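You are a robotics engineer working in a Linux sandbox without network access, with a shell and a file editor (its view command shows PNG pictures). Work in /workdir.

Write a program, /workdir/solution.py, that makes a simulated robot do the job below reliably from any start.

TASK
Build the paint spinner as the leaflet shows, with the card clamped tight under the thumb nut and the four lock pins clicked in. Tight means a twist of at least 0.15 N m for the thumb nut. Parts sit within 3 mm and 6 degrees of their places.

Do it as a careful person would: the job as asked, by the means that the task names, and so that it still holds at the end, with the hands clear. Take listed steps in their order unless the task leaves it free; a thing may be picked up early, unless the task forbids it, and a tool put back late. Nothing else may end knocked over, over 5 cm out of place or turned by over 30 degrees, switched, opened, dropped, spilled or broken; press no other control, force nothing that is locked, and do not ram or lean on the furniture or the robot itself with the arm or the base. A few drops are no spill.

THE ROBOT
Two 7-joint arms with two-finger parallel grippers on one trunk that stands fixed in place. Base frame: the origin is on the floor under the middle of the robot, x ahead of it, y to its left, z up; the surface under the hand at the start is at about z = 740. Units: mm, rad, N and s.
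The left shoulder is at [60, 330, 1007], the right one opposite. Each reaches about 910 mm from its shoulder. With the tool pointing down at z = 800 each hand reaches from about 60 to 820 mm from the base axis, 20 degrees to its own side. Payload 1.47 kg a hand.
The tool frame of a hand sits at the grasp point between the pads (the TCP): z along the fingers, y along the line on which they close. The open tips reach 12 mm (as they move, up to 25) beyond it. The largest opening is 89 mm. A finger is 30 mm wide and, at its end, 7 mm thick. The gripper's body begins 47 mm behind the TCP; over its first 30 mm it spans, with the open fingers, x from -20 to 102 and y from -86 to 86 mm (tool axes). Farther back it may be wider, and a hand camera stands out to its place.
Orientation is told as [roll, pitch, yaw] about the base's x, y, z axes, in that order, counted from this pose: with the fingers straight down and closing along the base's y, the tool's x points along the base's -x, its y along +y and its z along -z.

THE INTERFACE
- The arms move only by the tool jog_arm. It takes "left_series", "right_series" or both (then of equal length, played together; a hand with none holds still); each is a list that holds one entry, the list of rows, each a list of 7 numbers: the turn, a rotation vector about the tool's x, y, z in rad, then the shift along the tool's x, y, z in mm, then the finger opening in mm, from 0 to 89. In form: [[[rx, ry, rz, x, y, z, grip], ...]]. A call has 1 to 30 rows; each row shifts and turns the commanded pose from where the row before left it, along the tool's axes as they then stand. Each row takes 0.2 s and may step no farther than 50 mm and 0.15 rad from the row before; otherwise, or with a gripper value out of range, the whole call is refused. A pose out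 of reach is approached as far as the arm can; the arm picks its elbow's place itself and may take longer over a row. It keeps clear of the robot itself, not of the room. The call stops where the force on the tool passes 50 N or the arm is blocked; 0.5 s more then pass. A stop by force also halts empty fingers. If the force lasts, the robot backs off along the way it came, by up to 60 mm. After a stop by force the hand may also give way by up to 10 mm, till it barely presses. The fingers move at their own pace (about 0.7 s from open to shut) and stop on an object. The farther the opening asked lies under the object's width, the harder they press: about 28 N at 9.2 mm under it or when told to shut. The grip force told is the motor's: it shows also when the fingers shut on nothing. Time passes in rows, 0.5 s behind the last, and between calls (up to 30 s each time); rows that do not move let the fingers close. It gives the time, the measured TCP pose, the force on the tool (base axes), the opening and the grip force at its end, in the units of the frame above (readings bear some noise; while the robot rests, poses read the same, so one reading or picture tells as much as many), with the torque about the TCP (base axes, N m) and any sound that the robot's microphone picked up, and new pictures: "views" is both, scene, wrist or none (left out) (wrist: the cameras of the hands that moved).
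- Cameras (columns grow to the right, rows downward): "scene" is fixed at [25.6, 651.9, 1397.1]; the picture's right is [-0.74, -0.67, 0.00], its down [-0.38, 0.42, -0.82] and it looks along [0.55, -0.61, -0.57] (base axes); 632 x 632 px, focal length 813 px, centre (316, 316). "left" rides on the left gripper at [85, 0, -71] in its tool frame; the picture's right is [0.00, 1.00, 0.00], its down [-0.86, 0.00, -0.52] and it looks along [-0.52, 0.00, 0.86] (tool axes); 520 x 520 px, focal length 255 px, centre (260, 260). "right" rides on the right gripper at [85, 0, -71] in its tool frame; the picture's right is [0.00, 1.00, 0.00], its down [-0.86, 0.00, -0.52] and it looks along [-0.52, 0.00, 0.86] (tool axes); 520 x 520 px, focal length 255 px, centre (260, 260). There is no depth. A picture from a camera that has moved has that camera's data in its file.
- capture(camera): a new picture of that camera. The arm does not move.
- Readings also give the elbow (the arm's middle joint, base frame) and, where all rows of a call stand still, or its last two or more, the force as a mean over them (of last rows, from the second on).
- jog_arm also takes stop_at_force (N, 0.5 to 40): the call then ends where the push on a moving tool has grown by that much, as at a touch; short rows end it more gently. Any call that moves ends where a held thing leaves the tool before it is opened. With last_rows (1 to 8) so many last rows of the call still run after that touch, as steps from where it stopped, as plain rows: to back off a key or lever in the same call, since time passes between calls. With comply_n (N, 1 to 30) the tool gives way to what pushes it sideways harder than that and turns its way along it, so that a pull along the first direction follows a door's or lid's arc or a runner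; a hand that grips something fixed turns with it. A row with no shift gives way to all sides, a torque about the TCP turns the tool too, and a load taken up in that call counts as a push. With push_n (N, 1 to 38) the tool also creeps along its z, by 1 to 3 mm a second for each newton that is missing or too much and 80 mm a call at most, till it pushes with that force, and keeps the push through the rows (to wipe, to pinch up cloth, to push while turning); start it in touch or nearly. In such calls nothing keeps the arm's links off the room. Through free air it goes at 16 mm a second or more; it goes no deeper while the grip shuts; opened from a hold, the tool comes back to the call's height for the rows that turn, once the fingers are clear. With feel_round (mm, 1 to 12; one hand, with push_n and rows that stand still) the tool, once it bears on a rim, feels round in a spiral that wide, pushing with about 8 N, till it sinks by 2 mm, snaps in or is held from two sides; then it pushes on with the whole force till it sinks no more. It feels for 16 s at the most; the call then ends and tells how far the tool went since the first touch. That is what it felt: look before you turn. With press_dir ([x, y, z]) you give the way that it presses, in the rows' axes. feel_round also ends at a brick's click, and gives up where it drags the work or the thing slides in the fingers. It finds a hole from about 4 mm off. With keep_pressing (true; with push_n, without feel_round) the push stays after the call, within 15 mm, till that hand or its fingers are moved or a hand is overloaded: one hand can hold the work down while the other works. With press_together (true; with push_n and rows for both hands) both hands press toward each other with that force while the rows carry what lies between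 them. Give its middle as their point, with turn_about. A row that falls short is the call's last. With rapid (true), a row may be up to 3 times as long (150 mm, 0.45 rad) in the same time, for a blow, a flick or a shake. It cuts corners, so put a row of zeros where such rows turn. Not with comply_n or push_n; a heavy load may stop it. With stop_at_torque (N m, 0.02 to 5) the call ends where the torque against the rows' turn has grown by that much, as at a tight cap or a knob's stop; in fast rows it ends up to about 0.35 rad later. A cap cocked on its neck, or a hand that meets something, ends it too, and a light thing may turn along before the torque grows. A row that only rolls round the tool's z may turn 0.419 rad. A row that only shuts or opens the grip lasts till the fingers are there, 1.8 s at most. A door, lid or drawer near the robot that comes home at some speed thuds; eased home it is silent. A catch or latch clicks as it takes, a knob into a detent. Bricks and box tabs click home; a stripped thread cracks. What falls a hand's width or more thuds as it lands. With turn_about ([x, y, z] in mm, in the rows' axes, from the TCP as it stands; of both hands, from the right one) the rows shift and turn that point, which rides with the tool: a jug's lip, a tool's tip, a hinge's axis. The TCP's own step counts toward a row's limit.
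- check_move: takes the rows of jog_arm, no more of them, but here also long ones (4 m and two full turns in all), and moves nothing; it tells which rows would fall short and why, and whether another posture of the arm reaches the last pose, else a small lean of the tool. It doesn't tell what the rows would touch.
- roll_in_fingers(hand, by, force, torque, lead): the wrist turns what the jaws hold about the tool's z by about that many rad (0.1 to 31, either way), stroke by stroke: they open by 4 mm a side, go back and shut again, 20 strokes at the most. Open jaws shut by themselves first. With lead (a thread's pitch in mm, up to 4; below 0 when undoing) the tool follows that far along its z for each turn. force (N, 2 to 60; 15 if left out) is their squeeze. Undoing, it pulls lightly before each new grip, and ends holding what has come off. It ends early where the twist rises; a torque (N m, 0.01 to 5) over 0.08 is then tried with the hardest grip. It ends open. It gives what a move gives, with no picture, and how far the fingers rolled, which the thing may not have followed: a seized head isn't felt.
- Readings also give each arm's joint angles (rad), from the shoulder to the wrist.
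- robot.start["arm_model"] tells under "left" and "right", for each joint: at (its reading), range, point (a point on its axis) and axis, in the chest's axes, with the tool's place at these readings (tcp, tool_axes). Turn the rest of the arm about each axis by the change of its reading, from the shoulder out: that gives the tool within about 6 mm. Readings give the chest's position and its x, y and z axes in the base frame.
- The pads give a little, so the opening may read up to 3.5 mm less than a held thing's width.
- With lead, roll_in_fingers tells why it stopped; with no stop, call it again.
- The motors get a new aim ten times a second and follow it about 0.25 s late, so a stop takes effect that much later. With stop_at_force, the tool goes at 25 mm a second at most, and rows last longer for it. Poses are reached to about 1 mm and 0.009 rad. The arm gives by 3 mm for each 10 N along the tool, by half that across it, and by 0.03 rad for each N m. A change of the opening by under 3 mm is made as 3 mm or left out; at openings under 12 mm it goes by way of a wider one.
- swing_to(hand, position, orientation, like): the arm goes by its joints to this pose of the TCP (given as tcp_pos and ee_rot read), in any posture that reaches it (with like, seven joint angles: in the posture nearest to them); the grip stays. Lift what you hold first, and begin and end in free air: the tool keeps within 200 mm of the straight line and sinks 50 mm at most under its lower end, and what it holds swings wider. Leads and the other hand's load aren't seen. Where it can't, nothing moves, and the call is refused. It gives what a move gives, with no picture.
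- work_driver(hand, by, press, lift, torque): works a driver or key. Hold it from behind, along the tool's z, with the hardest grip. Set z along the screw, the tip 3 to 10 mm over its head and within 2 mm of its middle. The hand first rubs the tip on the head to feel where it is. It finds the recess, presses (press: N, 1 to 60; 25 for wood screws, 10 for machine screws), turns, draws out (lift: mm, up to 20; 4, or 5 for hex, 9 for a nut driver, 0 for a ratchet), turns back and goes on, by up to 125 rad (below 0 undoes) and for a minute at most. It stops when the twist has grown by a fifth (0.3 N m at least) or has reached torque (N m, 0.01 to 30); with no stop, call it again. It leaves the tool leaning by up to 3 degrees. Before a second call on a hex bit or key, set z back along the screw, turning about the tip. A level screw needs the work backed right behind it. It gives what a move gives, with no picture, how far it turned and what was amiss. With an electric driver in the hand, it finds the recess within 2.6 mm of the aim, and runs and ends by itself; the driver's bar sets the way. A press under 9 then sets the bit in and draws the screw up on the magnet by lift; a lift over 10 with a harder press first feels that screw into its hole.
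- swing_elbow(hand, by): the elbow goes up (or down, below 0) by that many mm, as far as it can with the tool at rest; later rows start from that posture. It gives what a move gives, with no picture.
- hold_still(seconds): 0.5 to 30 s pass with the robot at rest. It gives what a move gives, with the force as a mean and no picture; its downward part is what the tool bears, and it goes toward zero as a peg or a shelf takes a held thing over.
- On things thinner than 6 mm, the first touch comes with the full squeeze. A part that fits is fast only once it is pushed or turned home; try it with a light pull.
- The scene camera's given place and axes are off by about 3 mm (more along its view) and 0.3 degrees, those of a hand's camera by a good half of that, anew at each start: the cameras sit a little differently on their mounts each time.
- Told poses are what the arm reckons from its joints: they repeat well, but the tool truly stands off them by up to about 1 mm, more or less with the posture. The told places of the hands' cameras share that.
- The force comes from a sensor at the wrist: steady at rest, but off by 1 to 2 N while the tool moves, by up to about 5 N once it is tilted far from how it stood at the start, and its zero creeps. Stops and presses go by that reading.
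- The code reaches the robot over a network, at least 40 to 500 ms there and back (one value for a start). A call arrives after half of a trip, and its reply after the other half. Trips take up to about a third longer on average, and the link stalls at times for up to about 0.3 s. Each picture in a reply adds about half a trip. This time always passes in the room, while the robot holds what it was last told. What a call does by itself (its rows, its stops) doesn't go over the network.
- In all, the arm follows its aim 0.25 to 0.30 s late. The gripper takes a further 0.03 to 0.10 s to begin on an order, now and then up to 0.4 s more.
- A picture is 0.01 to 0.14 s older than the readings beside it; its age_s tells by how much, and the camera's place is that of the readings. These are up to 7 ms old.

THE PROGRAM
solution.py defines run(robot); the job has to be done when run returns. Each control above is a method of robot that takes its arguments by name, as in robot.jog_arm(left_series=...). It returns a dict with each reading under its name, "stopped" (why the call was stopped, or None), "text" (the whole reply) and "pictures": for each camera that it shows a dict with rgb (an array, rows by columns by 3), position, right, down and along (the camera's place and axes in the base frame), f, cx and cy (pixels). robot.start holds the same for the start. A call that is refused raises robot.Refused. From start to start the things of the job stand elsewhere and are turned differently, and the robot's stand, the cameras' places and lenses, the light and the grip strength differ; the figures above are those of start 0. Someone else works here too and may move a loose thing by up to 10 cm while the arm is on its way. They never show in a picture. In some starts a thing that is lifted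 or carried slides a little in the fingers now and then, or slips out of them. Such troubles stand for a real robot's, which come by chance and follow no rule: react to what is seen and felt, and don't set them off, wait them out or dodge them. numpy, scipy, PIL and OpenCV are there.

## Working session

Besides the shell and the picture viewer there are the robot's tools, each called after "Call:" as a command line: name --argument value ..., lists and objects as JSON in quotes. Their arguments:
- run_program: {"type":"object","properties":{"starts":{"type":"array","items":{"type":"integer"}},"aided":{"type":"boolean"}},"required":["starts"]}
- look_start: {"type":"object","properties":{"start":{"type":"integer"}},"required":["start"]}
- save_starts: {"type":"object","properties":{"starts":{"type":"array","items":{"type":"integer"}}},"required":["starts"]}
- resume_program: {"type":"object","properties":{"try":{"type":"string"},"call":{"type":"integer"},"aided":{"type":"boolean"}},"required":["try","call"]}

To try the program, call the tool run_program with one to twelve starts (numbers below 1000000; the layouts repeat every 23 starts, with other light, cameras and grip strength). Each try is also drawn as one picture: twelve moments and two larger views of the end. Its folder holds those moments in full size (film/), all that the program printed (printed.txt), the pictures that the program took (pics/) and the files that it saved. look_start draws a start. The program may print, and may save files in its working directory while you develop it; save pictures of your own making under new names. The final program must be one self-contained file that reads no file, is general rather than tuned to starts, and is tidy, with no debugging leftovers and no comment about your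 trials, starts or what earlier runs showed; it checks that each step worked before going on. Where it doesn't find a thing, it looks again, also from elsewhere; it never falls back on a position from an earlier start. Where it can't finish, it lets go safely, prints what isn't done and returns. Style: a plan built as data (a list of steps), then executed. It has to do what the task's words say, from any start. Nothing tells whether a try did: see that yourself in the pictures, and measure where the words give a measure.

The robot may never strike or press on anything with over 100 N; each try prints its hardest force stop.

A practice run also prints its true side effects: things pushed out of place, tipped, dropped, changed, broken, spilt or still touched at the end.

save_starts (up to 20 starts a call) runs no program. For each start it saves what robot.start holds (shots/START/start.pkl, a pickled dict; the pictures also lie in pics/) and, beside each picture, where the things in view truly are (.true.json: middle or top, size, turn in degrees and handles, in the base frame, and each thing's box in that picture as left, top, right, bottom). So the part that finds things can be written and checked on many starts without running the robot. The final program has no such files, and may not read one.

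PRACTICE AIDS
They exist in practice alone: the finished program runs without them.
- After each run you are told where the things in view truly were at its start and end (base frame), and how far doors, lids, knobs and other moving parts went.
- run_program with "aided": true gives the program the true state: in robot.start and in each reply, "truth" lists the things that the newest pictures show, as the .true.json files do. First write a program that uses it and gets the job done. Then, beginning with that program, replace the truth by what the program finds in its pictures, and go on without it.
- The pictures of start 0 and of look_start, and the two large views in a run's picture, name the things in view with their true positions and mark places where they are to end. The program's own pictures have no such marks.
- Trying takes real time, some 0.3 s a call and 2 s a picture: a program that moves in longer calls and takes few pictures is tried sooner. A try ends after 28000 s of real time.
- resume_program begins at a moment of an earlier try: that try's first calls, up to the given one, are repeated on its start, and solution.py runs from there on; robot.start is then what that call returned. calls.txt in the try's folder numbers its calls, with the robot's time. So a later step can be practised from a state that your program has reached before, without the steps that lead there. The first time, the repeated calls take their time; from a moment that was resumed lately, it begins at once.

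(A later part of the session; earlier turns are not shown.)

```bash
cd /workdir; cat dev/p6_handling.py
```

```text
# ---------------------------------------------------------------- choosing where a hand works

# opening and width of the grip, height of the fingertips on the part, its height on the
# spinner, and how far above that it first meets the part below
Part = namedtuple("Part", "opening width tips seat entry")
PARTS = {
    "base": Part(50, 36.0, 25.0, 0.0, 0.0),
    "tub": Part(22, 4.6, 13.0, 22.0, 12.0),
    "bearing": Part(34, 23.6, 2.0, 34.0, 22.0),
    "platter": Part(24, 11.6, 19.0, 44.0, 12.0),
    "card": Part(20, 0.0, 0.0, 60.8, 17.0),
    "nut": Part(43, 31.8, 3.0, 73.0, 5.0),
    "collar": Part(22, 4.6, 21.0, 47.0, 5.5),
    "pin": Part(18, 4.8, -4.6, 56.5, PIN_SHANK),
    "standing pin": Part(16, 4.8, PIN_HEAD + 1.5, 0.0, 0.0),
    "bearing on edge": Part(38, 23.6, 3.0, 0.0, 0.0),
    "nut on edge": Part(43, 31.4, 6.0, 0.0, 0.0),
}
EASY_STRETCH, FULL_STRETCH = 0.97, 0.99
CRAMPED = {16: 0.0, 10: 3.0, 6: 10.0, 3: 30.0}
COMPASS = np.arange(24) * rad(15)


def strain(stretch):
    return 250 * max(0.0, stretch - 0.9, 4 * stretch - 3.81)


class Stance:
    """A pose in which a hand might work; it gets there from p + way_in."""

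    def __init__(self, hand, p, rot, opening, cost=0.0, way_in=None, width=0.0, goal=None):
        self.hand, self.p, self.rot, self.opening = hand, p, rot, opening
        self.cost, self.width, self.goal = cost, width, goal
        self.way_in = 30 * UP if way_in is None else way_in

    def points(self):
        points = gripper_points(round(self.opening)) @ self.rot.T + self.p
        return np.vstack([points, points + self.way_in]) if self.way_in[2] < 20 else points

    def effort(self, limit):
        """Grows with the arm's stretch and twist; None if the pose is out of reach."""
        hand = self.hand
        stretch = max(hand.chain.stretch(p, self.rot) for p in (self.p, self.p + self.way_in))
        if stretch > limit or hand.chain.is_folded(self.p + self.way_in, self.rot):
            return None
        ahead = unit(level_part(self.p - hand.chain.shoulder))
        return (self.cost + strain(stretch) - 2.5 * self.rot[:, 0] @ ahead -
                0.02 * hand.outward * self.p[1] - 10 * hand.is_at(self.p + self.way_in, self.rot, 12))

    def is_like(self, other):
        return length(self.p - other.p) < 15 and angle_between(self.rot, other.rot) < 1.0

    def suits_joints(self):
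        joints, miss = self.hand.chain.posture(self.p, self.rot)
        return miss < 2 and abs(joints[5]) > WRIST_BEND and abs(joints[6]) < 2.97


def ranked(stances, relief, penalty=lambda stance: 0.0, stretch=FULL_STRETCH):
    """The stances that are in reach and touch nothing, best first."""
    rated = []
    for stance in stances:
        effort = stance.effort(stretch)
        room = effort is not None and relief.room(stance.points())
        if room:
            rated.append((effort + CRAMPED[room] + penalty(stance), stance))
    rated.sort(key=lambda pair: pair[0])
    return (stance for _, stance in rated if stance.suits_joints())


def choose(stances, relief, **options):
    return next(ranked(stances, relief, **options), None)


def pinch(hand, thing, point, camera_side, lean, part, cost=0.0):
    """A grasp from above on a point of a thing, leaning about the line on which the jaws close."""
    rot = tool_axes(camera_side, lean)
    covered = thing.shape.top - part.tips if thing.kind in RINGS else 5.5
    ahead = min(30 * math.cos(lean), covered / max(math.tan(lean), 1e-3))
    corner = point + part.tips * UP - heading(camera_side) * (ahead - covered * math.tan(lean)) / 2
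    p = corner - rot @ vec(-15, 0, tip_reach(np.clip(19, part.width, part.opening)))
    rot = thing.rot @ rot
    way_in = -rot[:, 2] * (thing.shape.whole.top - part.tips + 20) / math.cos(lean)
    return Stance(hand, thing.p + thing.rot @ p, rot, part.opening, cost + 35 * lean, way_in, part.width)


def shank_grasps(hands, pin):
    """The grasps that leave a lying pin's head free for the other hand."""
    return [pinch(hand, pin, vec(16.5, 0, 0), side, 0.0, PARTS["pin"], cost)
            for hand in hands for side, cost in ((math.pi, 0), (0.0, 10))]


def grasps(hands, thing, leans=(0, 14, 28, 42)):
    """All the ways to take a thing from above."""
    part = PARTS[thing.kind]
    if thing.kind in RINGS:
        holds = [(64.5 * heading(a + off), a + off + side * QUARTER, part, 10 * abs(off))
                 for a in COMPASS[::6] for off in (0, -0.3, 0.3) for side in (1, -1)]
    elif thing.kind == "pin":
        across, along = part._replace(opening=23, width=13), part._replace(opening=31, width=21)
        holds = ([(vec(-5.5, 0, 0), side, across, 0) for side in (0, math.pi)] +
                 [(vec(-0.6, y, 0), side, along, 10 + 8 * abs(y))
                  for side in (QUARTER, -QUARTER) for y in (0, 4, -4)])
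    else:
        sides = COMPASS[::6] if thing.kind == "base" else COMPASS[::12] if thing.shape.period else COMPASS
        holds = [(np.zeros(3), side, part, 0) for side in sides]
    ways = [(0, rad(lean)) for lean in leans]
    if thing.shape.radius < 20 and 0 in leans:
        ways += [(off, 0.0) for off in (9, -9, 12.5, -12.5)]
    return [pinch(hand, thing, point + off * heading(side), side, lean, grip, cost + off ** 2 / 9)
            for hand in hands for point, side, grip, cost in holds for off, lean in ways]


upright_grasps = functools.partial(grasps, leans=(0,))
steep_grasps = functools.partial(grasps, leans=(42,))


def placings(hand, kind, p, yaw=0.0, cost=0.0, step=rad(30), lift=30.0):
    """The stances that put a hand's load level at p, in each turn that looks the same."""
    goals = [Thing(kind, p, spin(yaw + a)) for a in np.arange(0, 6.28, step)]
    return [Stance(hand, *hand.pose_for(goal), hand.load_width + 10, cost, lift * UP, goal=goal)
            for goal in goals]


def distance_to(thing, p):
    """How far a point on the table is from a thing's outline."""
    hull = cv2.convexHull(thing.whole().corners()[:, :2].astype(np.float32))
    return -cv2.pointPolygonTest(hull, (float(p[0]), float(p[1])), True)


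# ---------------------------------------------------------------- handling things

# x, y to the hand's own side, z and lean in degrees of the poses that overlook the table
OUTLOOKS = ((470, 260, 1020, 12), (660, 220, 1020, 28))
CLOSER_OUTLOOKS = ((440, 380, 930, 10), (620, 380, 930, 20), (700, 200, 950, 35),
                   (560, 90, 930, 10), (420, 130, 930, 0))
ROUTES = ((30, False), (55, False), (80, False), (110, False), (80, True), (110, True),
          (150, False), (150, True), (210, True))
FEELING_ROUND = ((0, 0), (1, 0), (-1, 0), (0, 1), (0, -1), (2, 0), (-2, 0),
                 (1, 1), (-1, -1), (1, -1), (-1, 1), (3, 0), (-3, 0))


def outlook(hand, x, y, z, lean):
    return vec(x, y * hand.outward, z), tool_axes(0.0, rad(lean))


class Worker:
    """Finds, takes, carries and puts down things.

    in_the_works are the things about to be picked up; failed are the grasps that came to nothing.
    """

    def __init__(self, robot):
        self.rig = Rig(robot)
        self.hands = self.rig.hands
        self.bench = Bench(self.hands)
        self.keep_free = []
        self.in_the_works = []
        self.failed = []

    def bypass(self, hand, start, end):
        """The stop, if one is needed, that takes a load round what it must not fall on."""
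        spared = self.bench.spared_by(hand.load) if hand.load else []

        def cost(stops):
            poses = [start, *stops, end]
            path = [at + axes @ hand.load.p for leg in zip(poses, poses[1:])
                    for at, axes in poses_between(*leg, 15.0)]
            return len(path) + sum(np.clip(110 - thing.distance(at), 0, 30) / 3
                                   for thing in spared for at in path)

        if not spared or length((end[0] - start[0])[:2]) < 60:
            return []
        z, farthest = max(start[0][2], end[0][2]), max(start[0][0], end[0][0], 600)
        offset, choices = end[1] @ hand.load.p, [[]]
        for thing, radius, angle in itertools.product(spared, (125, 170, 220), COMPASS):
            at = vec(*(thing.p + radius * heading(angle) - offset)[:2], z)
            if (self.bench.on_table(at + offset - 40) and self.bench.on_table(at + offset + 40)
                    and at[0] < farthest and hand.outward * at[1] > -150
                    and hand.chain.stretch(at, end[1]) < EASY_STRETCH
                    and not hand.chain.is_folded(at, end[1])):
                choices.append([(at, end[1])])
        return min(choices, key=lambda stops: cost(stops) + 10 * len(stops))

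    def way(self, hand, p, rot):
        """Poses that take a hand up, over everything on the table, and down to a pose."""
        body = gripper_points(round(hand.opening if hand.load else hand.grip))
        if hand.load:
            body = np.vstack([body, hand.load.whole().corners()])
        relief = self.bench.relief(including=body @ hand.aim_rot.T + hand.aim)
        for margin, (height, round_about) in itertools.product((10, 3), ROUTES):
            start, end = (vec(*at[:2], max(at[2], TABLE + height - (body @ axes[2]).min()))
                          for at, axes in ((hand.aim, hand.aim_rot), (p, rot)))
            ends = (start, hand.aim_rot), (end, rot)
            stops = ([(vec(min(at[0], 580), *at[1:]), axes) for at, axes in ends] if round_about
                     else self.bypass(hand, *ends))
            poses = hand.route([ends[0]] * 3 + stops + [ends[1]])
            across = [(at, axes) for at, axes in poses if at[2] > min(start[2], end[2]) - 0.1
                      and (at[2] > start[2] - 0.1 or length((at - start)[:2]) > 0.1)]
            if all(relief.room(body @ axes.T + at - 12 * UP) >= margin for at, axes in across):
                return poses + poses_between((end, rot), (p, rot), 25.0)
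        raise Trouble(f"the {hand.side} hand has no free way")

    def travel(self, hand, p, rot):
        """Takes a hand to a pose; it turns by its joints where rows would wind the arm up."""
        if hand.rot[:, 2] @ rot[:, 2] < math.cos(rad(50)):
            with contextlib.suppress(Refusal):
                self.swing_over(hand, p, rot)
        hand.follow(self.way(hand, p, rot))
        if angle_between(hand.rot, rot) > 0.15:
            self.swing_over(hand, p, rot)
            hand.follow(self.way(hand, p, rot))

    def swing_over(self, hand, p, rot):
        """Lifts a hand well clear and swings it to above a pose."""
        start, end = (vec(min(at[0], 580), at[1], max(at[2], TABLE + 210)) for at in (hand.aim, p))
        hand.follow(self.way(hand, start, hand.aim_rot))
        hand.swing(end, rot)

    def park(self, hand):
        """Takes a hand out of the other's way, and untwists its arm."""
        pose = outlook(hand, 500, 420, 960, 0)
        if not hand.is_at(*pose, within=20):
            self.travel(hand, *pose)
        if hand.twisted:
            hand.swing(*pose)

    def overlook(self, hand, outlooks):
        views = []
        for place in outlooks:
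            self.travel(hand, *outlook(hand, *place))
            views.append(hand.look())
        return views

    def find(self, kind):
        """A loose thing of a kind; looks again, from more and more places, if none is known."""
        for outlooks in (OUTLOOKS, CLOSER_OUTLOOKS):
            for hand in self.hands:
                if not self.bench.of(kind):
                    self.park(hand.other)
                    self.bench.review(self.overlook(hand, outlooks))
            if self.bench.of(kind):
                return self.bench.of(kind)[0]
            if self.upset():
                raise Trouble(f"the {kind} does not lie flat")
            if outlooks is OUTLOOKS and self.bench.of("platter") and kind in ("bearing", "pin"):
                self.set_aside(self.bench.of("platter")[0])
        raise Trouble(f"the {kind} is not to be seen")

    def upset(self):
        """The things that don't lie as they should, as far as a hand can get at them."""
        return [thing for thing in self.bench.things if thing.kind in UPSET.values()
                and choose(steep_grasps(self.hands, thing), self.bench.relief(self.bench.fixed()))]

    def look_over(self, hand, p):
        """Brings what is known of the things round a place up to date."""
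        self.travel(hand, vec(min(p[0] - 20, 660), p[1], TABLE + 210), tool_axes(0.0, rad(20)))
        self.bench.review([hand.look()])

    def sight(self, hand, thing):
        """Measures a thing and its neighbours from close by; looks round if it isn't as it was."""
        view = hand.look()
        there = self.bench.measure(view, thing)
        if self.bench.lies_otherwise(view, thing):
            raise Trouble(f"the {thing.kind} does not lie as it seemed")
        if not there:
            self.bench.things.remove(thing)
            self.look_over(hand, thing.p)
            raise Trouble(f"the {thing.kind} is not where it was")
        self.bench.measure_around(view, thing)

    def inspect(self, hand, thing):
        """Sights a thing from right above."""
        self.park(hand.other)
        hand.grip = 0.0
        self.travel(hand, thing.p + vec(-55, 0, 100), tool_axes(0.0))
        self.sight(hand, thing)

    def make_way(self, stances, but=()):
        """The best of the stances, after setting aside what has to go for it."""
        stance = choose(stances, self.bench.relief(self.bench.all(but)))
        if stance:
            return stance
        loose = [thing for thing in self.bench.things
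                 if thing.kind in MOVABLE and thing not in (*but, *self.in_the_works)]
        reliefs = {thing: self.bench.relief([thing]) for thing in loose}

        def blockers(stance):
            points = stance.points()
            return [thing for thing in loose if reliefs[thing].room(points) < 6]

        stance = choose(stances, self.bench.relief(self.bench.all([*but, *loose])),
                        penalty=lambda stance: 40 * len(blockers(stance)))
        if not stance:
            raise Trouble("no hand can get at it")
        points = stance.points()
        lane = Thing("lane", np.zeros(3), shape=Shape("dark", [points[points[:, 2] < TABLE + 70]]))
        for thing in blockers(stance):
            self.set_aside(thing, keep_free=[lane])
        return stance

    def approach(self, thing, ways, hands):
        """Brings a hand to above the best grasp on a thing, as it shows from there; gives that grasp."""
        hand = None
        for _ in range(6):
            stances = ways(hands, thing)
            for stance in stances:
                stance.cost += 25 * sum(map(stance.is_like, self.failed))
            stance = self.make_way(stances, but=[thing])
            above = stance.p + stance.way_in
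            if stance.hand is hand and hand.is_at(above, stance.rot, within=8):
                return stance
            hand = stance.hand
            self.park(hand.other)
            hand.grip = stance.opening
            with self.trying(stance):
                self.travel(hand, above, stance.rot)
                self.sight(hand, thing)
        raise Trouble(f"the {thing.kind} looks different each time")

    @contextlib.contextmanager
    def trying(self, stance):
        """Notes the grasp as failed if there is trouble with it."""
        self.failed.append(stance)
        yield
        self.failed.remove(stance)

    def take(self, thing, ways=grasps, hands=None):
        """Picks a thing up; gives the hand that holds it."""
        self.in_the_works.append(thing)
        stance = self.approach(thing, ways, hands or self.hands)
        self.in_the_works.remove(thing)
        hand, above = stance.hand, stance.p + stance.way_in
        hand.grip = stance.opening
        with self.trying(stance):
            hand.settle(above, stance.rot, within=1.0)
            if hand.move(stance.p, pace=5.0, stop_at_force=5.0):
                hand.move(above, pace=15.0)
                raise Trouble(f"the fingers met something at the {thing.kind}")
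            hand.settle(stance.p, stance.rot, within=0.8)
            if abs(hand.set_grip(0) - stance.width) > 2.5:
                hand.set_grip(stance.opening)
                hand.move(above, pace=15.0)
                raise Trouble(f"the fingers missed the {thing.kind}")
        self.bench.handled.add(thing.kind)
        centring = hand.rot[:, 1] * (hand.rot[:, 1] @ (hand.p - stance.p))
        self.note_load(hand, thing.at(thing.p + centring))
        self.bench.things.remove(thing)
        hand.shift(22 * UP, pace=8.0)
        self.feel_load(hand)
        return hand

    def take_for(self, thing, ways, takers):
        """Picks a thing up in one of these ways, first moving it to where that can be done."""
        if not choose(ways(takers, thing), self.bench.relief(self.bench.fixed())):
            thing = self.set_aside(thing, ways=ways, takers=takers)
        return self.take(thing, ways, takers)

    @staticmethod
    def feel_load(hand):
        if hand.has_lost_load:
            raise Trouble(f"the {hand.load.kind} slipped out of the fingers")

    @staticmethod
    def note_load(hand, thing):
        """Measures how a thing sits in the fingers that have just shut on it."""
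        view = hand.look()
        seen = fit([view], thing, (2, 0.6, 0, 0, 0, 0), (5, 3, 2, 2), hand.rot)
        if thing.kind in RINGS:
            askew = fit([view], thing, (4, 4, 4, 0.05, 0.05, 0.08), (12, 8, 5, 3, 2, 2))
            seen = askew if askew.quality > seen.quality + 0.15 else seen
        hand.hold(seen if seen.quality > (0.3 if thing.kind in RINGS else 0.6) else thing)
        hand.load_width, hand.load.quality = hand.opening, seen.quality

    def check_load(self, hand, view):
        """Corrects from a view how far the load has slid down in the fingers, or turned in them."""
        self.feel_load(hand)
        load, clear = hand.held(), hand.load.quality
        side = hand.rot[:, 1]
        across = unit(np.cross(side, UP))
        frame = np.c_[across, side, np.cross(across, side)]
        seen = max((fit([view], load.at(load.p - slid * frame[:, 2]), (0.05, 0.2, 3, 0, 0, 0),
                        (5, 3, 2, 2), frame) for slid in (0, 3, 6, 9)),
                   key=lambda found: found.quality - 0.01 * length(found.p - load.p))
        if seen.quality < 0.6 * clear:
            seen = fit([view], load, (6, 0.6, 6, 0.01, 0.2, 0.05), (20, 12, 6, 3, 2, 2), frame)
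        if load.kind in RINGS:
            askew = fit([view], seen, (3, 1, 2, 0.01, 0.03, 0.05), (8, 5, 3, 2, 2), frame)
            seen = askew if askew.quality > seen.quality + 0.05 else seen
        moved = (seen.p - load.p) @ frame
        if seen.quality > max(0.3, 0.6 * clear) and (moved[2] < -1.5 or length(moved[:2]) > 1.0):
            hand.hold(seen)
            hand.load.quality = clear

    @staticmethod
    def let_go(hand, way_out=None, pace=10.0):
        """Opens the fingers and draws them back; gives the thing as it was left."""
        thing = hand.held()
        hand.set_grip(max(hand.opening + 10, 13))
        hand.load = None
        hand.shift(-40 * hand.rot[:, 2] if way_out is None else way_out, pace=pace)
        return thing

    def set_down(self, hand, stance):
        """Puts the load on the table."""
        if not stance:
            raise Trouble(f"there is no room for the {hand.load.kind}")
        self.travel(hand, stance.p + stance.way_in, stance.rot)
        view = hand.look()
        self.check_load(hand, view)
        self.bench.review([view])
        if not self.bench.relief().room(stance.goal.whole().corners() + 2 * UP):
            raise Trouble(f"something lies where the {hand.load.kind} was to go")
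        p, rot = hand.pose_for(stance.goal)
        hand.settle(p + 22 * UP, rot, within=0.8)
        if not hand.shift(-16 * UP, pace=3.0, stop_at_force=3.0):
            hand.shift(-14 * UP, pace=1.5, stop_at_force=3.0)
        self.feel_load(hand)
        if hand.p[2] > p[2] + 4:
            hand.shift(stance.way_in)
            raise Trouble(f"the {hand.load.kind} met something above the table")
        thing = stance.goal.at(vec(*self.let_go(hand).p[:2], stance.goal.p[2]))
        self.bench.things.append(thing)
        return thing

    def places_for(self, hand, radius, keep_free, takers):
        """The handiest free places for a hand's load, each after its cost."""
        thing, places = hand.held(), []
        for xy, room in self.bench.free_spots(radius, [*self.keep_free, *keep_free]):
            p = vec(*xy, level_of(thing.kind))
            stretch = min(taker.chain.stretch(p + 70 * UP, FINGERS_DOWN) for taker in takers)
            beyond = max(0.0, stretch - 0.92, hand.chain.stretch(p + 50 * UP, hand.rot) - 1.03)
            if stretch > 0.45:
                places.append((max(0.0, 65 - room) + 0.06 * thing.distance(p) + 2000 * beyond, p))
        return sorted(places, key=lambda place: place[0])[:60]

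    def put_aside(self, hand, keep_free=(), ways=grasps, takers=None):
        """Puts the load on a free place where one of the takers gets at it in one of the ways."""
        takers, relief = takers or self.hands, self.bench.relief()
        stances = [stance
                   for cost, p in self.places_for(hand, hand.load.shape.whole.radius, keep_free, takers)
                   for stance in placings(hand, hand.load.kind, p, cost=cost, step=rad(45))]
        return self.set_down(hand, next((stance for stance in ranked(stances, relief)
                                         if choose(ways(takers, stance.goal), relief)), None))

    def lay_down(self, hand):
        """Lets a load down on a free place with the hand tipped back, so that it ends up lying."""
        body = np.vstack([gripper_points(round(hand.opening)), hand.load.whole().corners()])
        places, stances = self.places_for(hand, hand.load.shape.radius + 20, (), [hand]), []
        for rot in (tool_axes(side, rad(-22)) for side in COMPASS[::3]):
            offset = (8 - (body @ rot[2]).min()) * UP - level_part(rot @ hand.load.p)
            stances += [Stance(hand, vec(*p[:2], TABLE) + offset, rot, 20, cost) for cost, p in places]
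        stance = choose(stances, self.bench.relief())
        if not stance:
            raise Trouble(f"there is no room for the {hand.load.kind}")
        self.park(hand.other)
        self.travel(hand, stance.p, stance.rot)
        hand.shift(-6 * UP, pace=1.5, stop_at_force=2.0)
        self.look_over(hand, self.let_go(hand).p)

    def set_aside(self, thing, keep_free=(), **next_use):
        return self.put_aside(self.take(thing), [thing.at(thing.p), *keep_free], **next_use)

    def lower_in(self, hand, goal, entry, engaged=3.0, force=3.0):
        """Lowers the load toward its goal, feeling round for the way in.

        It is in when it has sunk by engaged below the entry.
        """
        for along, across in FEELING_ROUND:
            p, rot = hand.pose_for(goal)
            ahead = unit(level_part(rot[:, 0]))
            hand.settle(p + along * ahead + across * np.cross(UP, ahead) + (entry + 2.5) * UP, rot)
            if not hand.shift(-8 * UP, pace=0.5, stop_at_force=force, comply_n=1.0):
                hand.shift(-(entry - 2) * UP, pace=1.0, stop_at_force=force, comply_n=1.0)
            self.feel_load(hand)
            if hand.held().p[2] > goal.p[2] + entry - engaged and goal.kind != "card":
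                self.check_load(hand, hand.look())
            if hand.held().p[2] < goal.p[2] + entry - engaged:
                return
            hand.shift(4 * UP, pace=2.0)
        raise Trouble(f"the {goal.kind} does not go in")
```

```bash
cd /workdir; cat dev/p4_vision.py; cat dev/t_fs.py; cat dev/off.py; cat dev/ed.py
```

```text
# ---------------------------------------------------------------- seeing

def colour_masks(rgb):
    """Sorts the pixels by their colour relative to the table top's."""
    smooth = cv2.GaussianBlur(rgb, (0, 0), 0.7) + 8
    r, g, b = smooth[:430:2, ::2].reshape(-1, 3).T
    pink = (r > 1.24 * g) & (r < 1.9 * g) & (b > 1.02 * g) & (b < r) & (r > 80)
    table = (np.median(np.c_[r, g, b][pink], axis=0) if pink.sum() > 300
             else vec(187, 133, 156))
    red, light, blue = np.moveaxis(np.log(smooth / table), 2, 0)
    red, blue = red - light, blue - light
    neutral = (red > -0.7) & (red < -0.18) & (blue > -0.25) & (blue < 0.25)
    return {
        "table": (np.abs(red - 0.04) < 0.2) & (np.abs(blue) < 0.16) & (light > -1.2),
        "teal": (red < -0.75) & (blue < 0.25) & (blue > -0.45),
        "yellow": (blue < -0.72) & (red > -0.5) & (red < 0.35),
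        "wood": (blue < -0.22) & (blue > -1.1) & (red > -0.32) & (red < 0.4),
        "blue": (blue > 0.3) & (blue - red > 0.65),
        "red": (red > 0.42) & (red - blue > 0.42),
        "grey": neutral,
        "pale": neutral & (light > -0.75),
        "white": neutral & (light > -0.3),
        "black": (red < -0.1) & (red > -0.7) & (np.abs(blue - 0.1) < 0.33) & (light < -0.6),
        "dark": light < -0.9,
    }


class View:
    """One picture with its camera's place; hidden marks what grippers cover."""

    def __init__(self, picture, eye, axes):
        self.rgb = np.asarray(picture["rgb"], np.float32)
        self.f, self.centre = picture["f"], vec(picture["cx"], picture["cy"]) - 0.5
        self.eye, self.axes = eye, axes
        self.masks = colour_masks(self.rgb)
        self.hidden = np.zeros(self.rgb.shape[:2], bool)

    def pixels(self, points):
        local = (points - self.eye) @ self.axes.T
        return self.centre + self.f * local[..., :2] / np.maximum(local[..., 2:], 8.0)

    def depth(self, points):
        return (points - self.eye) @ self.axes[2]

    def on_level(self, pixels, z):
        """Where the rays through the pixels meet a level plane."""
        rays = ((pixels - self.centre) / self.f) @ self.axes[:2] + self.axes[2]
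        return self.eye + rays * (z - self.eye[2]) / np.minimum(rays[..., 2:], -0.02)

    def draw(self, things, grow=0, scale=1):
        mask = np.zeros(np.multiply(self.hidden.shape, scale), np.uint8)
        for thing in things:
            corners = thing.corners()
            ahead = self.depth(corners) > 8
            pixels = np.round(16 * ((self.pixels(corners) + 0.5) * scale - 0.5)).astype(np.int32)
            for solid in thing.shape.solids:
                if ahead[solid].sum() > 2:
                    cv2.fillConvexPoly(mask, cv2.convexHull(pixels[solid][ahead[solid]]), 1, shift=4)
        if grow:
            mask = cv2.dilate(mask, np.ones((2 * grow + 1,) * 2, np.uint8))
        return mask > 0

    def behind(self, things, grow=2):
        """The same view with these things counted as hiding what lies behind them."""
        view = copy.copy(self)
        view.hidden = self.hidden | self.draw([thing.whole() for thing in things], grow)
        return view

    @staticmethod
    def sample(image, pixels, outside=0.0):
        grid = pixels.astype(np.float32)
        return cv2.remap(image.astype(np.float32, copy=False), grid[..., 0], grid[..., 1],
                         cv2.INTER_LINEAR, borderValue=outside)

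    def outline(self, thing):
        """Points on the thing's visible silhouette, with its outward normals in the picture."""
        corners = thing.corners()
        pixels = self.pixels(corners).astype(np.float32)
        starts, ends = [], []
        for solid in thing.shape.solids:
            hull = solid.start + cv2.convexHull(pixels[solid], returnPoints=False).ravel()
            starts += [*hull]
            ends += [*hull[1:], hull[0]]
        sides = pixels[ends] - pixels[starts]
        sizes = np.linalg.norm(sides, axis=1) + 1e-6
        counts = np.clip(np.round(sizes / 2.5), sizes > 0.7, 60).astype(int)
        side = np.repeat(np.arange(len(sizes)), counts)
        share = (np.arange(len(side)) - (np.cumsum(counts) - counts)[side] + 0.5) / counts[side]
        points = corners[starts][side] + share[:, None] * (corners[ends] - corners[starts])[side]
        normals = (sides[:, ::-1] * (1, -1) / sizes[:, None])[side]
        if not len(points):
            return points, normals
        at = self.pixels(points)
        covered = self.sample(self.draw([thing], scale=3), 3 * (at + 0.8 * normals)[None] + 1, 1.0)
        keep = (covered[0] < 0.3) & (self.sample(self.hidden, at[None], 1.0)[0] < 0.3)
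        return points[keep], normals[keep]

    def edges(self, points, normals, colour, reach):
        """How many pixels along each normal the colour really ends; NaN where it doesn't."""
        steps = np.arange(-reach - 3, reach + 4)
        at = self.pixels(points)
        line = at[:, None] + steps[None, :, None] * normals[:, None]
        inside = self.sample(self.masks[colour], line)
        blocked = self.sample(self.hidden, line, 1.0) > 0.3
        count = len(steps) - 5
        drop = sum(inside[:, i:i + count] - inside[:, 5 - i:5 - i + count] for i in range(3)) / 3
        drop[blocked[:, :count] | blocked[:, 5:]] = 0
        offsets = steps[:count] + 2.5
        best = np.argmax(np.where(drop > 0.55, drop - 0.4 * np.abs(offsets) / reach, -1), axis=1)
        found = drop[np.arange(len(at)), best] > 0.55
        shift = offsets[best]
        fine = np.arange(-2.5, 2.6, 0.5)
        for _ in range(2):
            line = at[:, None] + (shift[:, None] + fine)[..., None] * normals[:, None]
            shades = self.sample(self.rgb, line)
            inner, outer = shades[:, :2].mean(axis=1), shades[:, -2:].mean(axis=1)
            contrast = inner - outer
            share = (((shades[:, 1:-1] - outer[:, None]) * contrast[:, None]).sum(axis=2) /
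                     ((contrast ** 2).sum(axis=1)[:, None] + 30))
            shift = shift + np.clip(4.5 * (np.clip(share, -0.1, 1.1).mean(axis=1) - 0.5), -1, 1)
        return np.where(found, shift, np.nan)


ON_LEVEL, ANY_POSE = (30, 30, 0, 0, 0, 0.5), (30, 30, 10, 0.2, 0.2, 0.5)


def fit(views, guess, freedom=ON_LEVEL, reaches=(6, 4, 2, 2), frame=np.eye(3)):
    """Moves a thing till its silhouette lies on its colour's edges in the views.

    freedom tells how far it may be off: along the frame's axes in mm and about them in rad.
    """
    thing, moved = guess.at(guess.p), np.zeros(6)
    ways = np.kron(np.eye(2), frame) * freedom
    if not guess.shape.period:
        ways[3:] -= np.outer(guess.rot[:, 2], guess.rot[:, 2] @ ways[3:])
    slack = guess.shape.rough * views[0].f / length(guess.p - views[0].eye)
    for reach in reaches:
        rows, misses, expected = [], [], 0
        for view in views:
            points, normals = view.outline(thing)
            if not len(points):
                continue
            expected += len(points)
            miss = view.edges(points, normals, thing.shape.colour, reach + round(slack))
            slope = np.stack([((view.pixels(points + 0.1 * axis) - view.pixels(points)) *
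                               normals).sum(axis=1) / 0.1 for axis in np.eye(3)], axis=1)
            rows.append(np.c_[slope, np.cross(points - thing.p, slope)][~np.isnan(miss)])
            misses.append(miss[~np.isnan(miss)])
        if sum(map(len, misses)) < 6:
            return guess.at(guess.p)
        near = np.maximum(1.0, 0.7 * np.linalg.norm(np.vstack(rows)[:, :3], axis=1)) + slack / 2
        rows, misses = np.vstack(rows) @ ways, np.concatenate(misses)
        step = np.zeros(6)
        for width in np.geomspace(reach / 2, reach / 6, 4) + slack:
            weight = 1 / (1 + ((misses - rows @ step) / width) ** 2)
            step = np.linalg.solve(rows.T @ (rows * weight[:, None]) + 2 * np.eye(6),
                                   rows.T @ (misses * weight) - 2 * moved)
        moved += step
        thing = thing.at(thing.p + ways[:3] @ step, turn(ways[3:] @ step) @ thing.rot)
        thing.quality = float((np.abs(misses - rows @ step) < near).sum()) / max(expected, 16)
    return thing


def slide_onto(view, guess, reach):
    """The level shift and the yaw at which the silhouette covers most of its colour."""
    own, table = view.masks[guess.shape.colour], view.masks["table"]
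    votes = np.where(view.hidden, -0.1, 1.25 * own - 0.75 * table - 0.25).astype(np.float32)
    votes = np.pad(votes, 2 * reach, constant_values=-0.1)
    wide = copy.copy(view)
    wide.centre, wide.hidden = view.centre + reach, np.pad(view.hidden, reach)
    period = guess.shape.period
    best, most = guess, -np.inf
    for yaw in np.arange(0, period, rad(20 if guess.shape.radius < 20 else 10)) if period else [0]:
        thing = guess.at(guess.p, guess.rot @ spin(wrap(yaw, period or 1.0)))
        mask = wide.draw([thing]).astype(np.uint8)
        x, y, w, h = cv2.boundingRect(mask)
        if w == 0:
            continue
        scores = cv2.matchTemplate(votes[y:y + h + 2 * reach, x:x + w + 2 * reach],
                                   mask[y:y + h, x:x + w].astype(np.float32), cv2.TM_CCORR)
        _, score, _, where = cv2.minMaxLoc(scores)
        if score > most:
            middle = thing.p + UP * thing.shape.middle
            there = view.on_level(view.pixels(middle) + where - reach, middle[2])
            best, most = thing.at(thing.p + there - middle), score
    return best


def shown(view, thing):
    """Which part of the thing's silhouette has its colour; none if the table shows through it."""
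    mask = cv2.erode(view.draw([thing]).astype(np.uint8), np.ones((2, 2), np.uint8)) > 0
    seen = mask & ~view.hidden
    if (seen & view.masks["table"]).sum() >= 0.3 * seen.sum():
        return 0.0
    pixels = view.pixels(thing.corners())
    framed = np.mean(((pixels > 0) & (pixels < len(mask))).all(axis=1))
    return framed * (seen & view.masks[thing.shape.colour]).sum() / mask.sum()


def level_or_leaning(view, guess, level):
    """The level fit of a large thing that has fallen, or a clearly better one in which it leans."""
    height = guess.shape.middle
    pixel = view.pixels(guess.p + height * guess.rot[:, 2])
    guesses = [guess]
    for raised, way in itertools.product((22, 55), np.arange(5) * rad(72)):
        rot = turn(rad(20) * heading(way))
        foot = view.on_level(pixel, TABLE + raised + height) - height * rot[:, 2]
        guesses.append(slide_onto(view, Thing(guess.kind, foot, rot), 20))
    leaning = max((fit([view], each, ANY_POSE, (12, 8, 5, 3, 2, 2)) for each in guesses),
                  key=lambda found: found.quality * shown(view, found))
    clear = leaning.quality > max(0.55, level.quality + 0.08) and shown(view, leaning) > 0.3
    return leaning if clear and leaning.p[2] > TABLE + 2.5 else level


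def is_gone(view, thing):
    """Whether the table shows where a thing should be."""
    pixels = view.pixels(thing.corners())
    if (view.sample(view.hidden, pixels[None], 1.0) < 0.5).mean() < 0.6:
        return False
    around = view.draw([thing], grow=3) & ~view.hidden
    seen = view.draw([thing]) & around
    return (view.masks["table"][seen].sum() > 0.7 * seen.sum() > 10 and
            view.masks[thing.shape.colour][around].sum() < 0.2 * seen.sum())


def search(view, kind, level, where, others=(), may_lean=False):
    """The things of a kind that stand at that level, best first; where(points) says where to look."""
    shape = SHAPES[kind]
    middle = level + shape.middle
    free = view.masks[shape.colour] & ~view.behind(others, grow=1).hidden
    free = cv2.morphologyEx(free.astype(np.uint8), cv2.MORPH_OPEN, np.ones((3, 3), np.uint8))
    found = []
    for _ in range(10):
        count, labels, stats, centres = cv2.connectedComponentsWithStats(free)
        places = view.on_level(centres, middle)
        sizes = stats[:, cv2.CC_STAT_AREA] * where(places)
        blob = 1 + int(np.argmax(np.r_[sizes[1:], 0.5]))
        if blob == count:
            break
        guess = Thing(kind, vec(*places[blob, :2], level))
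        drawn = view.draw([guess]).sum()
        if 0.08 * drawn < sizes[blob] < 8 * drawn:
            reach = int(4 + 0.8 * shape.radius * view.f / view.depth(guess.p))
            if shape.radius > 20:
                guess = slide_onto(view, guess, reach)
            thing = fit([view], slide_onto(view, guess, min(reach, 20)), reaches=(4, 3, 2, 2))
            if may_lean:
                thing = level_or_leaning(view, thing, thing)
            part = shown(view, thing)
            if thing.quality > 0.4 and part > 0.3 and where(thing.p):
                thing.quality *= part
                found.append(thing)
                before = free.sum()
                free[view.draw([thing], grow=2)] = 0
                if free.sum() < before - 0.2 * sizes[blob]:
                    continue
        free[labels == blob] = 0
    return sorted(found, key=lambda thing: -thing.quality)


def boss_yaw(view, base):
    """Which way the base's square boss is turned, from the edges on and round its top."""
    ticks = np.arange(-27.0, 27.1, 0.5)
    xs, ys = np.meshgrid(ticks, ticks)
    pixels = view.pixels(np.dstack([xs, ys, np.full_like(xs, 34.0)]) + base.p)
    spindle = Thing("spindle", base.p, shape=Shape("pale", [SPINDLE]))
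    clear = view.sample(view.behind([spindle], grow=4).hidden, pixels, 1.0) == 0
    grey = cv2.GaussianBlur(view.sample(view.rgb.mean(axis=2), pixels), (0, 0), 1.5)
    along_y, along_x = np.gradient(grey)
    slopes = (along_x + 1j * along_y)[clear & (np.hypot(xs, ys) < 27) & (np.hypot(xs, ys) > 13)]
    return float(np.angle((slopes ** 4 / (np.abs(slopes) ** 2 + 1e-6)).sum())) / 4


def table_extent(views):
    """The least and the greatest x and y of the table top, as far as the views show it."""
    xs, ys = np.arange(150.0, 1150, 5), np.arange(-900.0, 900, 5)
    grid = np.dstack([*np.meshgrid(xs, ys), np.full((len(ys), len(xs)), TABLE)])
    seen, pink = np.zeros((2, *grid.shape[:2]))
    for view in views:
        pixels = view.pixels(grid)
        clear = (view.sample(view.hidden, pixels, 1.0) < 0.1) & (view.depth(grid) > 50)
        seen += clear
        pink += clear * view.sample(view.masks["table"], pixels)
    top = cv2.morphologyEx((pink > 0.6 * seen).astype(np.uint8), cv2.MORPH_OPEN, np.ones((5, 5)))
    along, across = xs[top.sum(axis=0) > 70], ys[top.sum(axis=1) > 40]
    if not len(along) or not len(across):
        raise Trouble("the table is not to be seen")
    return vec(along[0], across[0]), vec(along[-1], across[-1])


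def find_leaflet(views, where):
    """The leaflet, from the front edge of the largest pale patch on the table."""
    best = None
    for view in views:
        rows, columns = np.indices(view.hidden.shape)
        places = view.on_level(np.dstack([columns, rows]), TABLE)
        pale = (view.masks["pale"] & ~view.hidden & where(places)).astype(np.uint8)
        pale = cv2.morphologyEx(pale, cv2.MORPH_CLOSE, np.ones((3, 3), np.uint8))
        count, labels = cv2.connectedComponents(cv2.erode(pale, np.ones((5, 5), np.uint8)))
        for patch in (places[labels == label] for label in range(1, count)):
            front = patch[patch[:, 0] < patch[:, 0].min() + 45]
            if np.ptp(front[:, 1]) < 150:
                continue
            for y in (front[:, 1].min() + 210, front[:, 1].max() - 210):
                thing = fit(views, Thing("leaflet", vec(front[:, 0].min() + 100, y, TABLE)),
                            (60, 60, 0, 0, 0, 0.1), (24, 16, 8, 4, 3))
                if best is None or thing.quality > best.quality:
                    best = thing
    return best if best and best.quality > 0.15 else None
import sys,glob; sys.path.insert(0,'/workdir/dev')
from ov import *
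np.set_printoptions(precision=2,suppress=True,linewidth=200)
R=[]
for d in sorted(glob.glob('/workdir/runs/052_*')):
    run=d.split('/')[-1]
    for k,e in enumerate(load(run)):
        for t,g,hid,by in e['fits']:
            if by!='follow_spinner' or t[0]!='tub': continue
            T={x['name']:x for x in e['truth']}
            if 'spinner platter' not in T or T['spinner platter']['centre'][2]<795 or np.hypot(*(np.array(T['spinner platter']['centre'][:2])-t[1][:2]))>3 or T['spinner platter']['centre'][2]>803: continue
            v=getview(run,e,hid); g=un(g)
            v2=v.behind([Thing('platter',vec(*g.p[:2],784))],grow=4)
            a=fit([v],g,reaches=(8,5,3,2,2)); b=fit([v2],g,reaches=(8,5,3,2,2))
            w=[fit([v2],g.at(g.p+o,spin(r)@g.rot),reaches=(8,5,3,2,2)) for o,r in ((vec(25,0,0),0),(vec(0,0,0),.5),(vec(0,15,0),.2))]
            c=np.array(T['drip tub']['centre'][:2])
            R.append((a.quality,b.quality,np.linalg.norm(a.p[:2]-c),np.linalg.norm(b.p[:2]-c),max([x.quality for x in w if x.distance(b.p)>3 or angle_between(x.rot,b.rot)>.05]+[0])))
R=np.array(R); print(len(R)); print(np.percentile(R,[0,5,50,95,100],axis=0))
"""offline builder from a saved state"""
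import sys,pickle; sys.path.insert(0,'/workdir/dev')
from ds import *
ns=src('p1_motion','p2_hand','p3_shapes','p4_vision','p5_bench','p6_handling','p7_build'); globals().update(ns)
def _un(d):
    if d is None: return None
    t=Thing(d[0],d[1],d[2]); t.quality=d[3]; return t
def offline(run,step):
    S=pickle.load(open(f'/workdir/runs/{run}/log.pkl','rb'))['states'][step]
    class R: pass
    r=R(); r.start=dict(S['start'])
    for side,h in zip(SIDES,S['hands']):
        r.start[side+'_tcp_pos']=h['aim']; r.start[side+'_ee_rot']=Rotation.from_matrix(h['aim_rot']@FINGERS_DOWN).as_euler('xyz'); r.start[side+'_grip_width']=h['grip']
    b=Builder(r)
    b.bench.things=[_un(t) for t in S['things']]; b.bench.built=[_un(t) for t in S['built']]; b.bench.low,b.bench.high,b.site=S['low'],S['high'],S['site']
    for h,d in zip(b.hands,S['hands']):
        h.__dict__.update(d); h.load=_un(d['load']); b.rig.reading[h.side+'_joint angles']=h.chain.posture(h.aim,h.aim_rot)[0]
    return b
def sub(f,a,b):
    f='/workdir/dev/'+f; s=open(f).read(); assert s.count(a)==1,(f,a,s.count(a)); open(f,'w').write(s.replace(a,b))
def between(f,a,b,new):
    f='/workdir/dev/'+f; s=open(f).read(); assert s.count(a)==1,(f,a,s.count(a)); i=s.index(a); j=s.index(b,i) if b else len(s); open(f,'w').write(s[:i]+new+s[j:])
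P1,P2,P3,P4,P5,P6,P7='p1_motion.py p2_hand.py p3_shapes.py p4_vision.py p5_bench.py p6_handling.py p7_build.py'.split()
```

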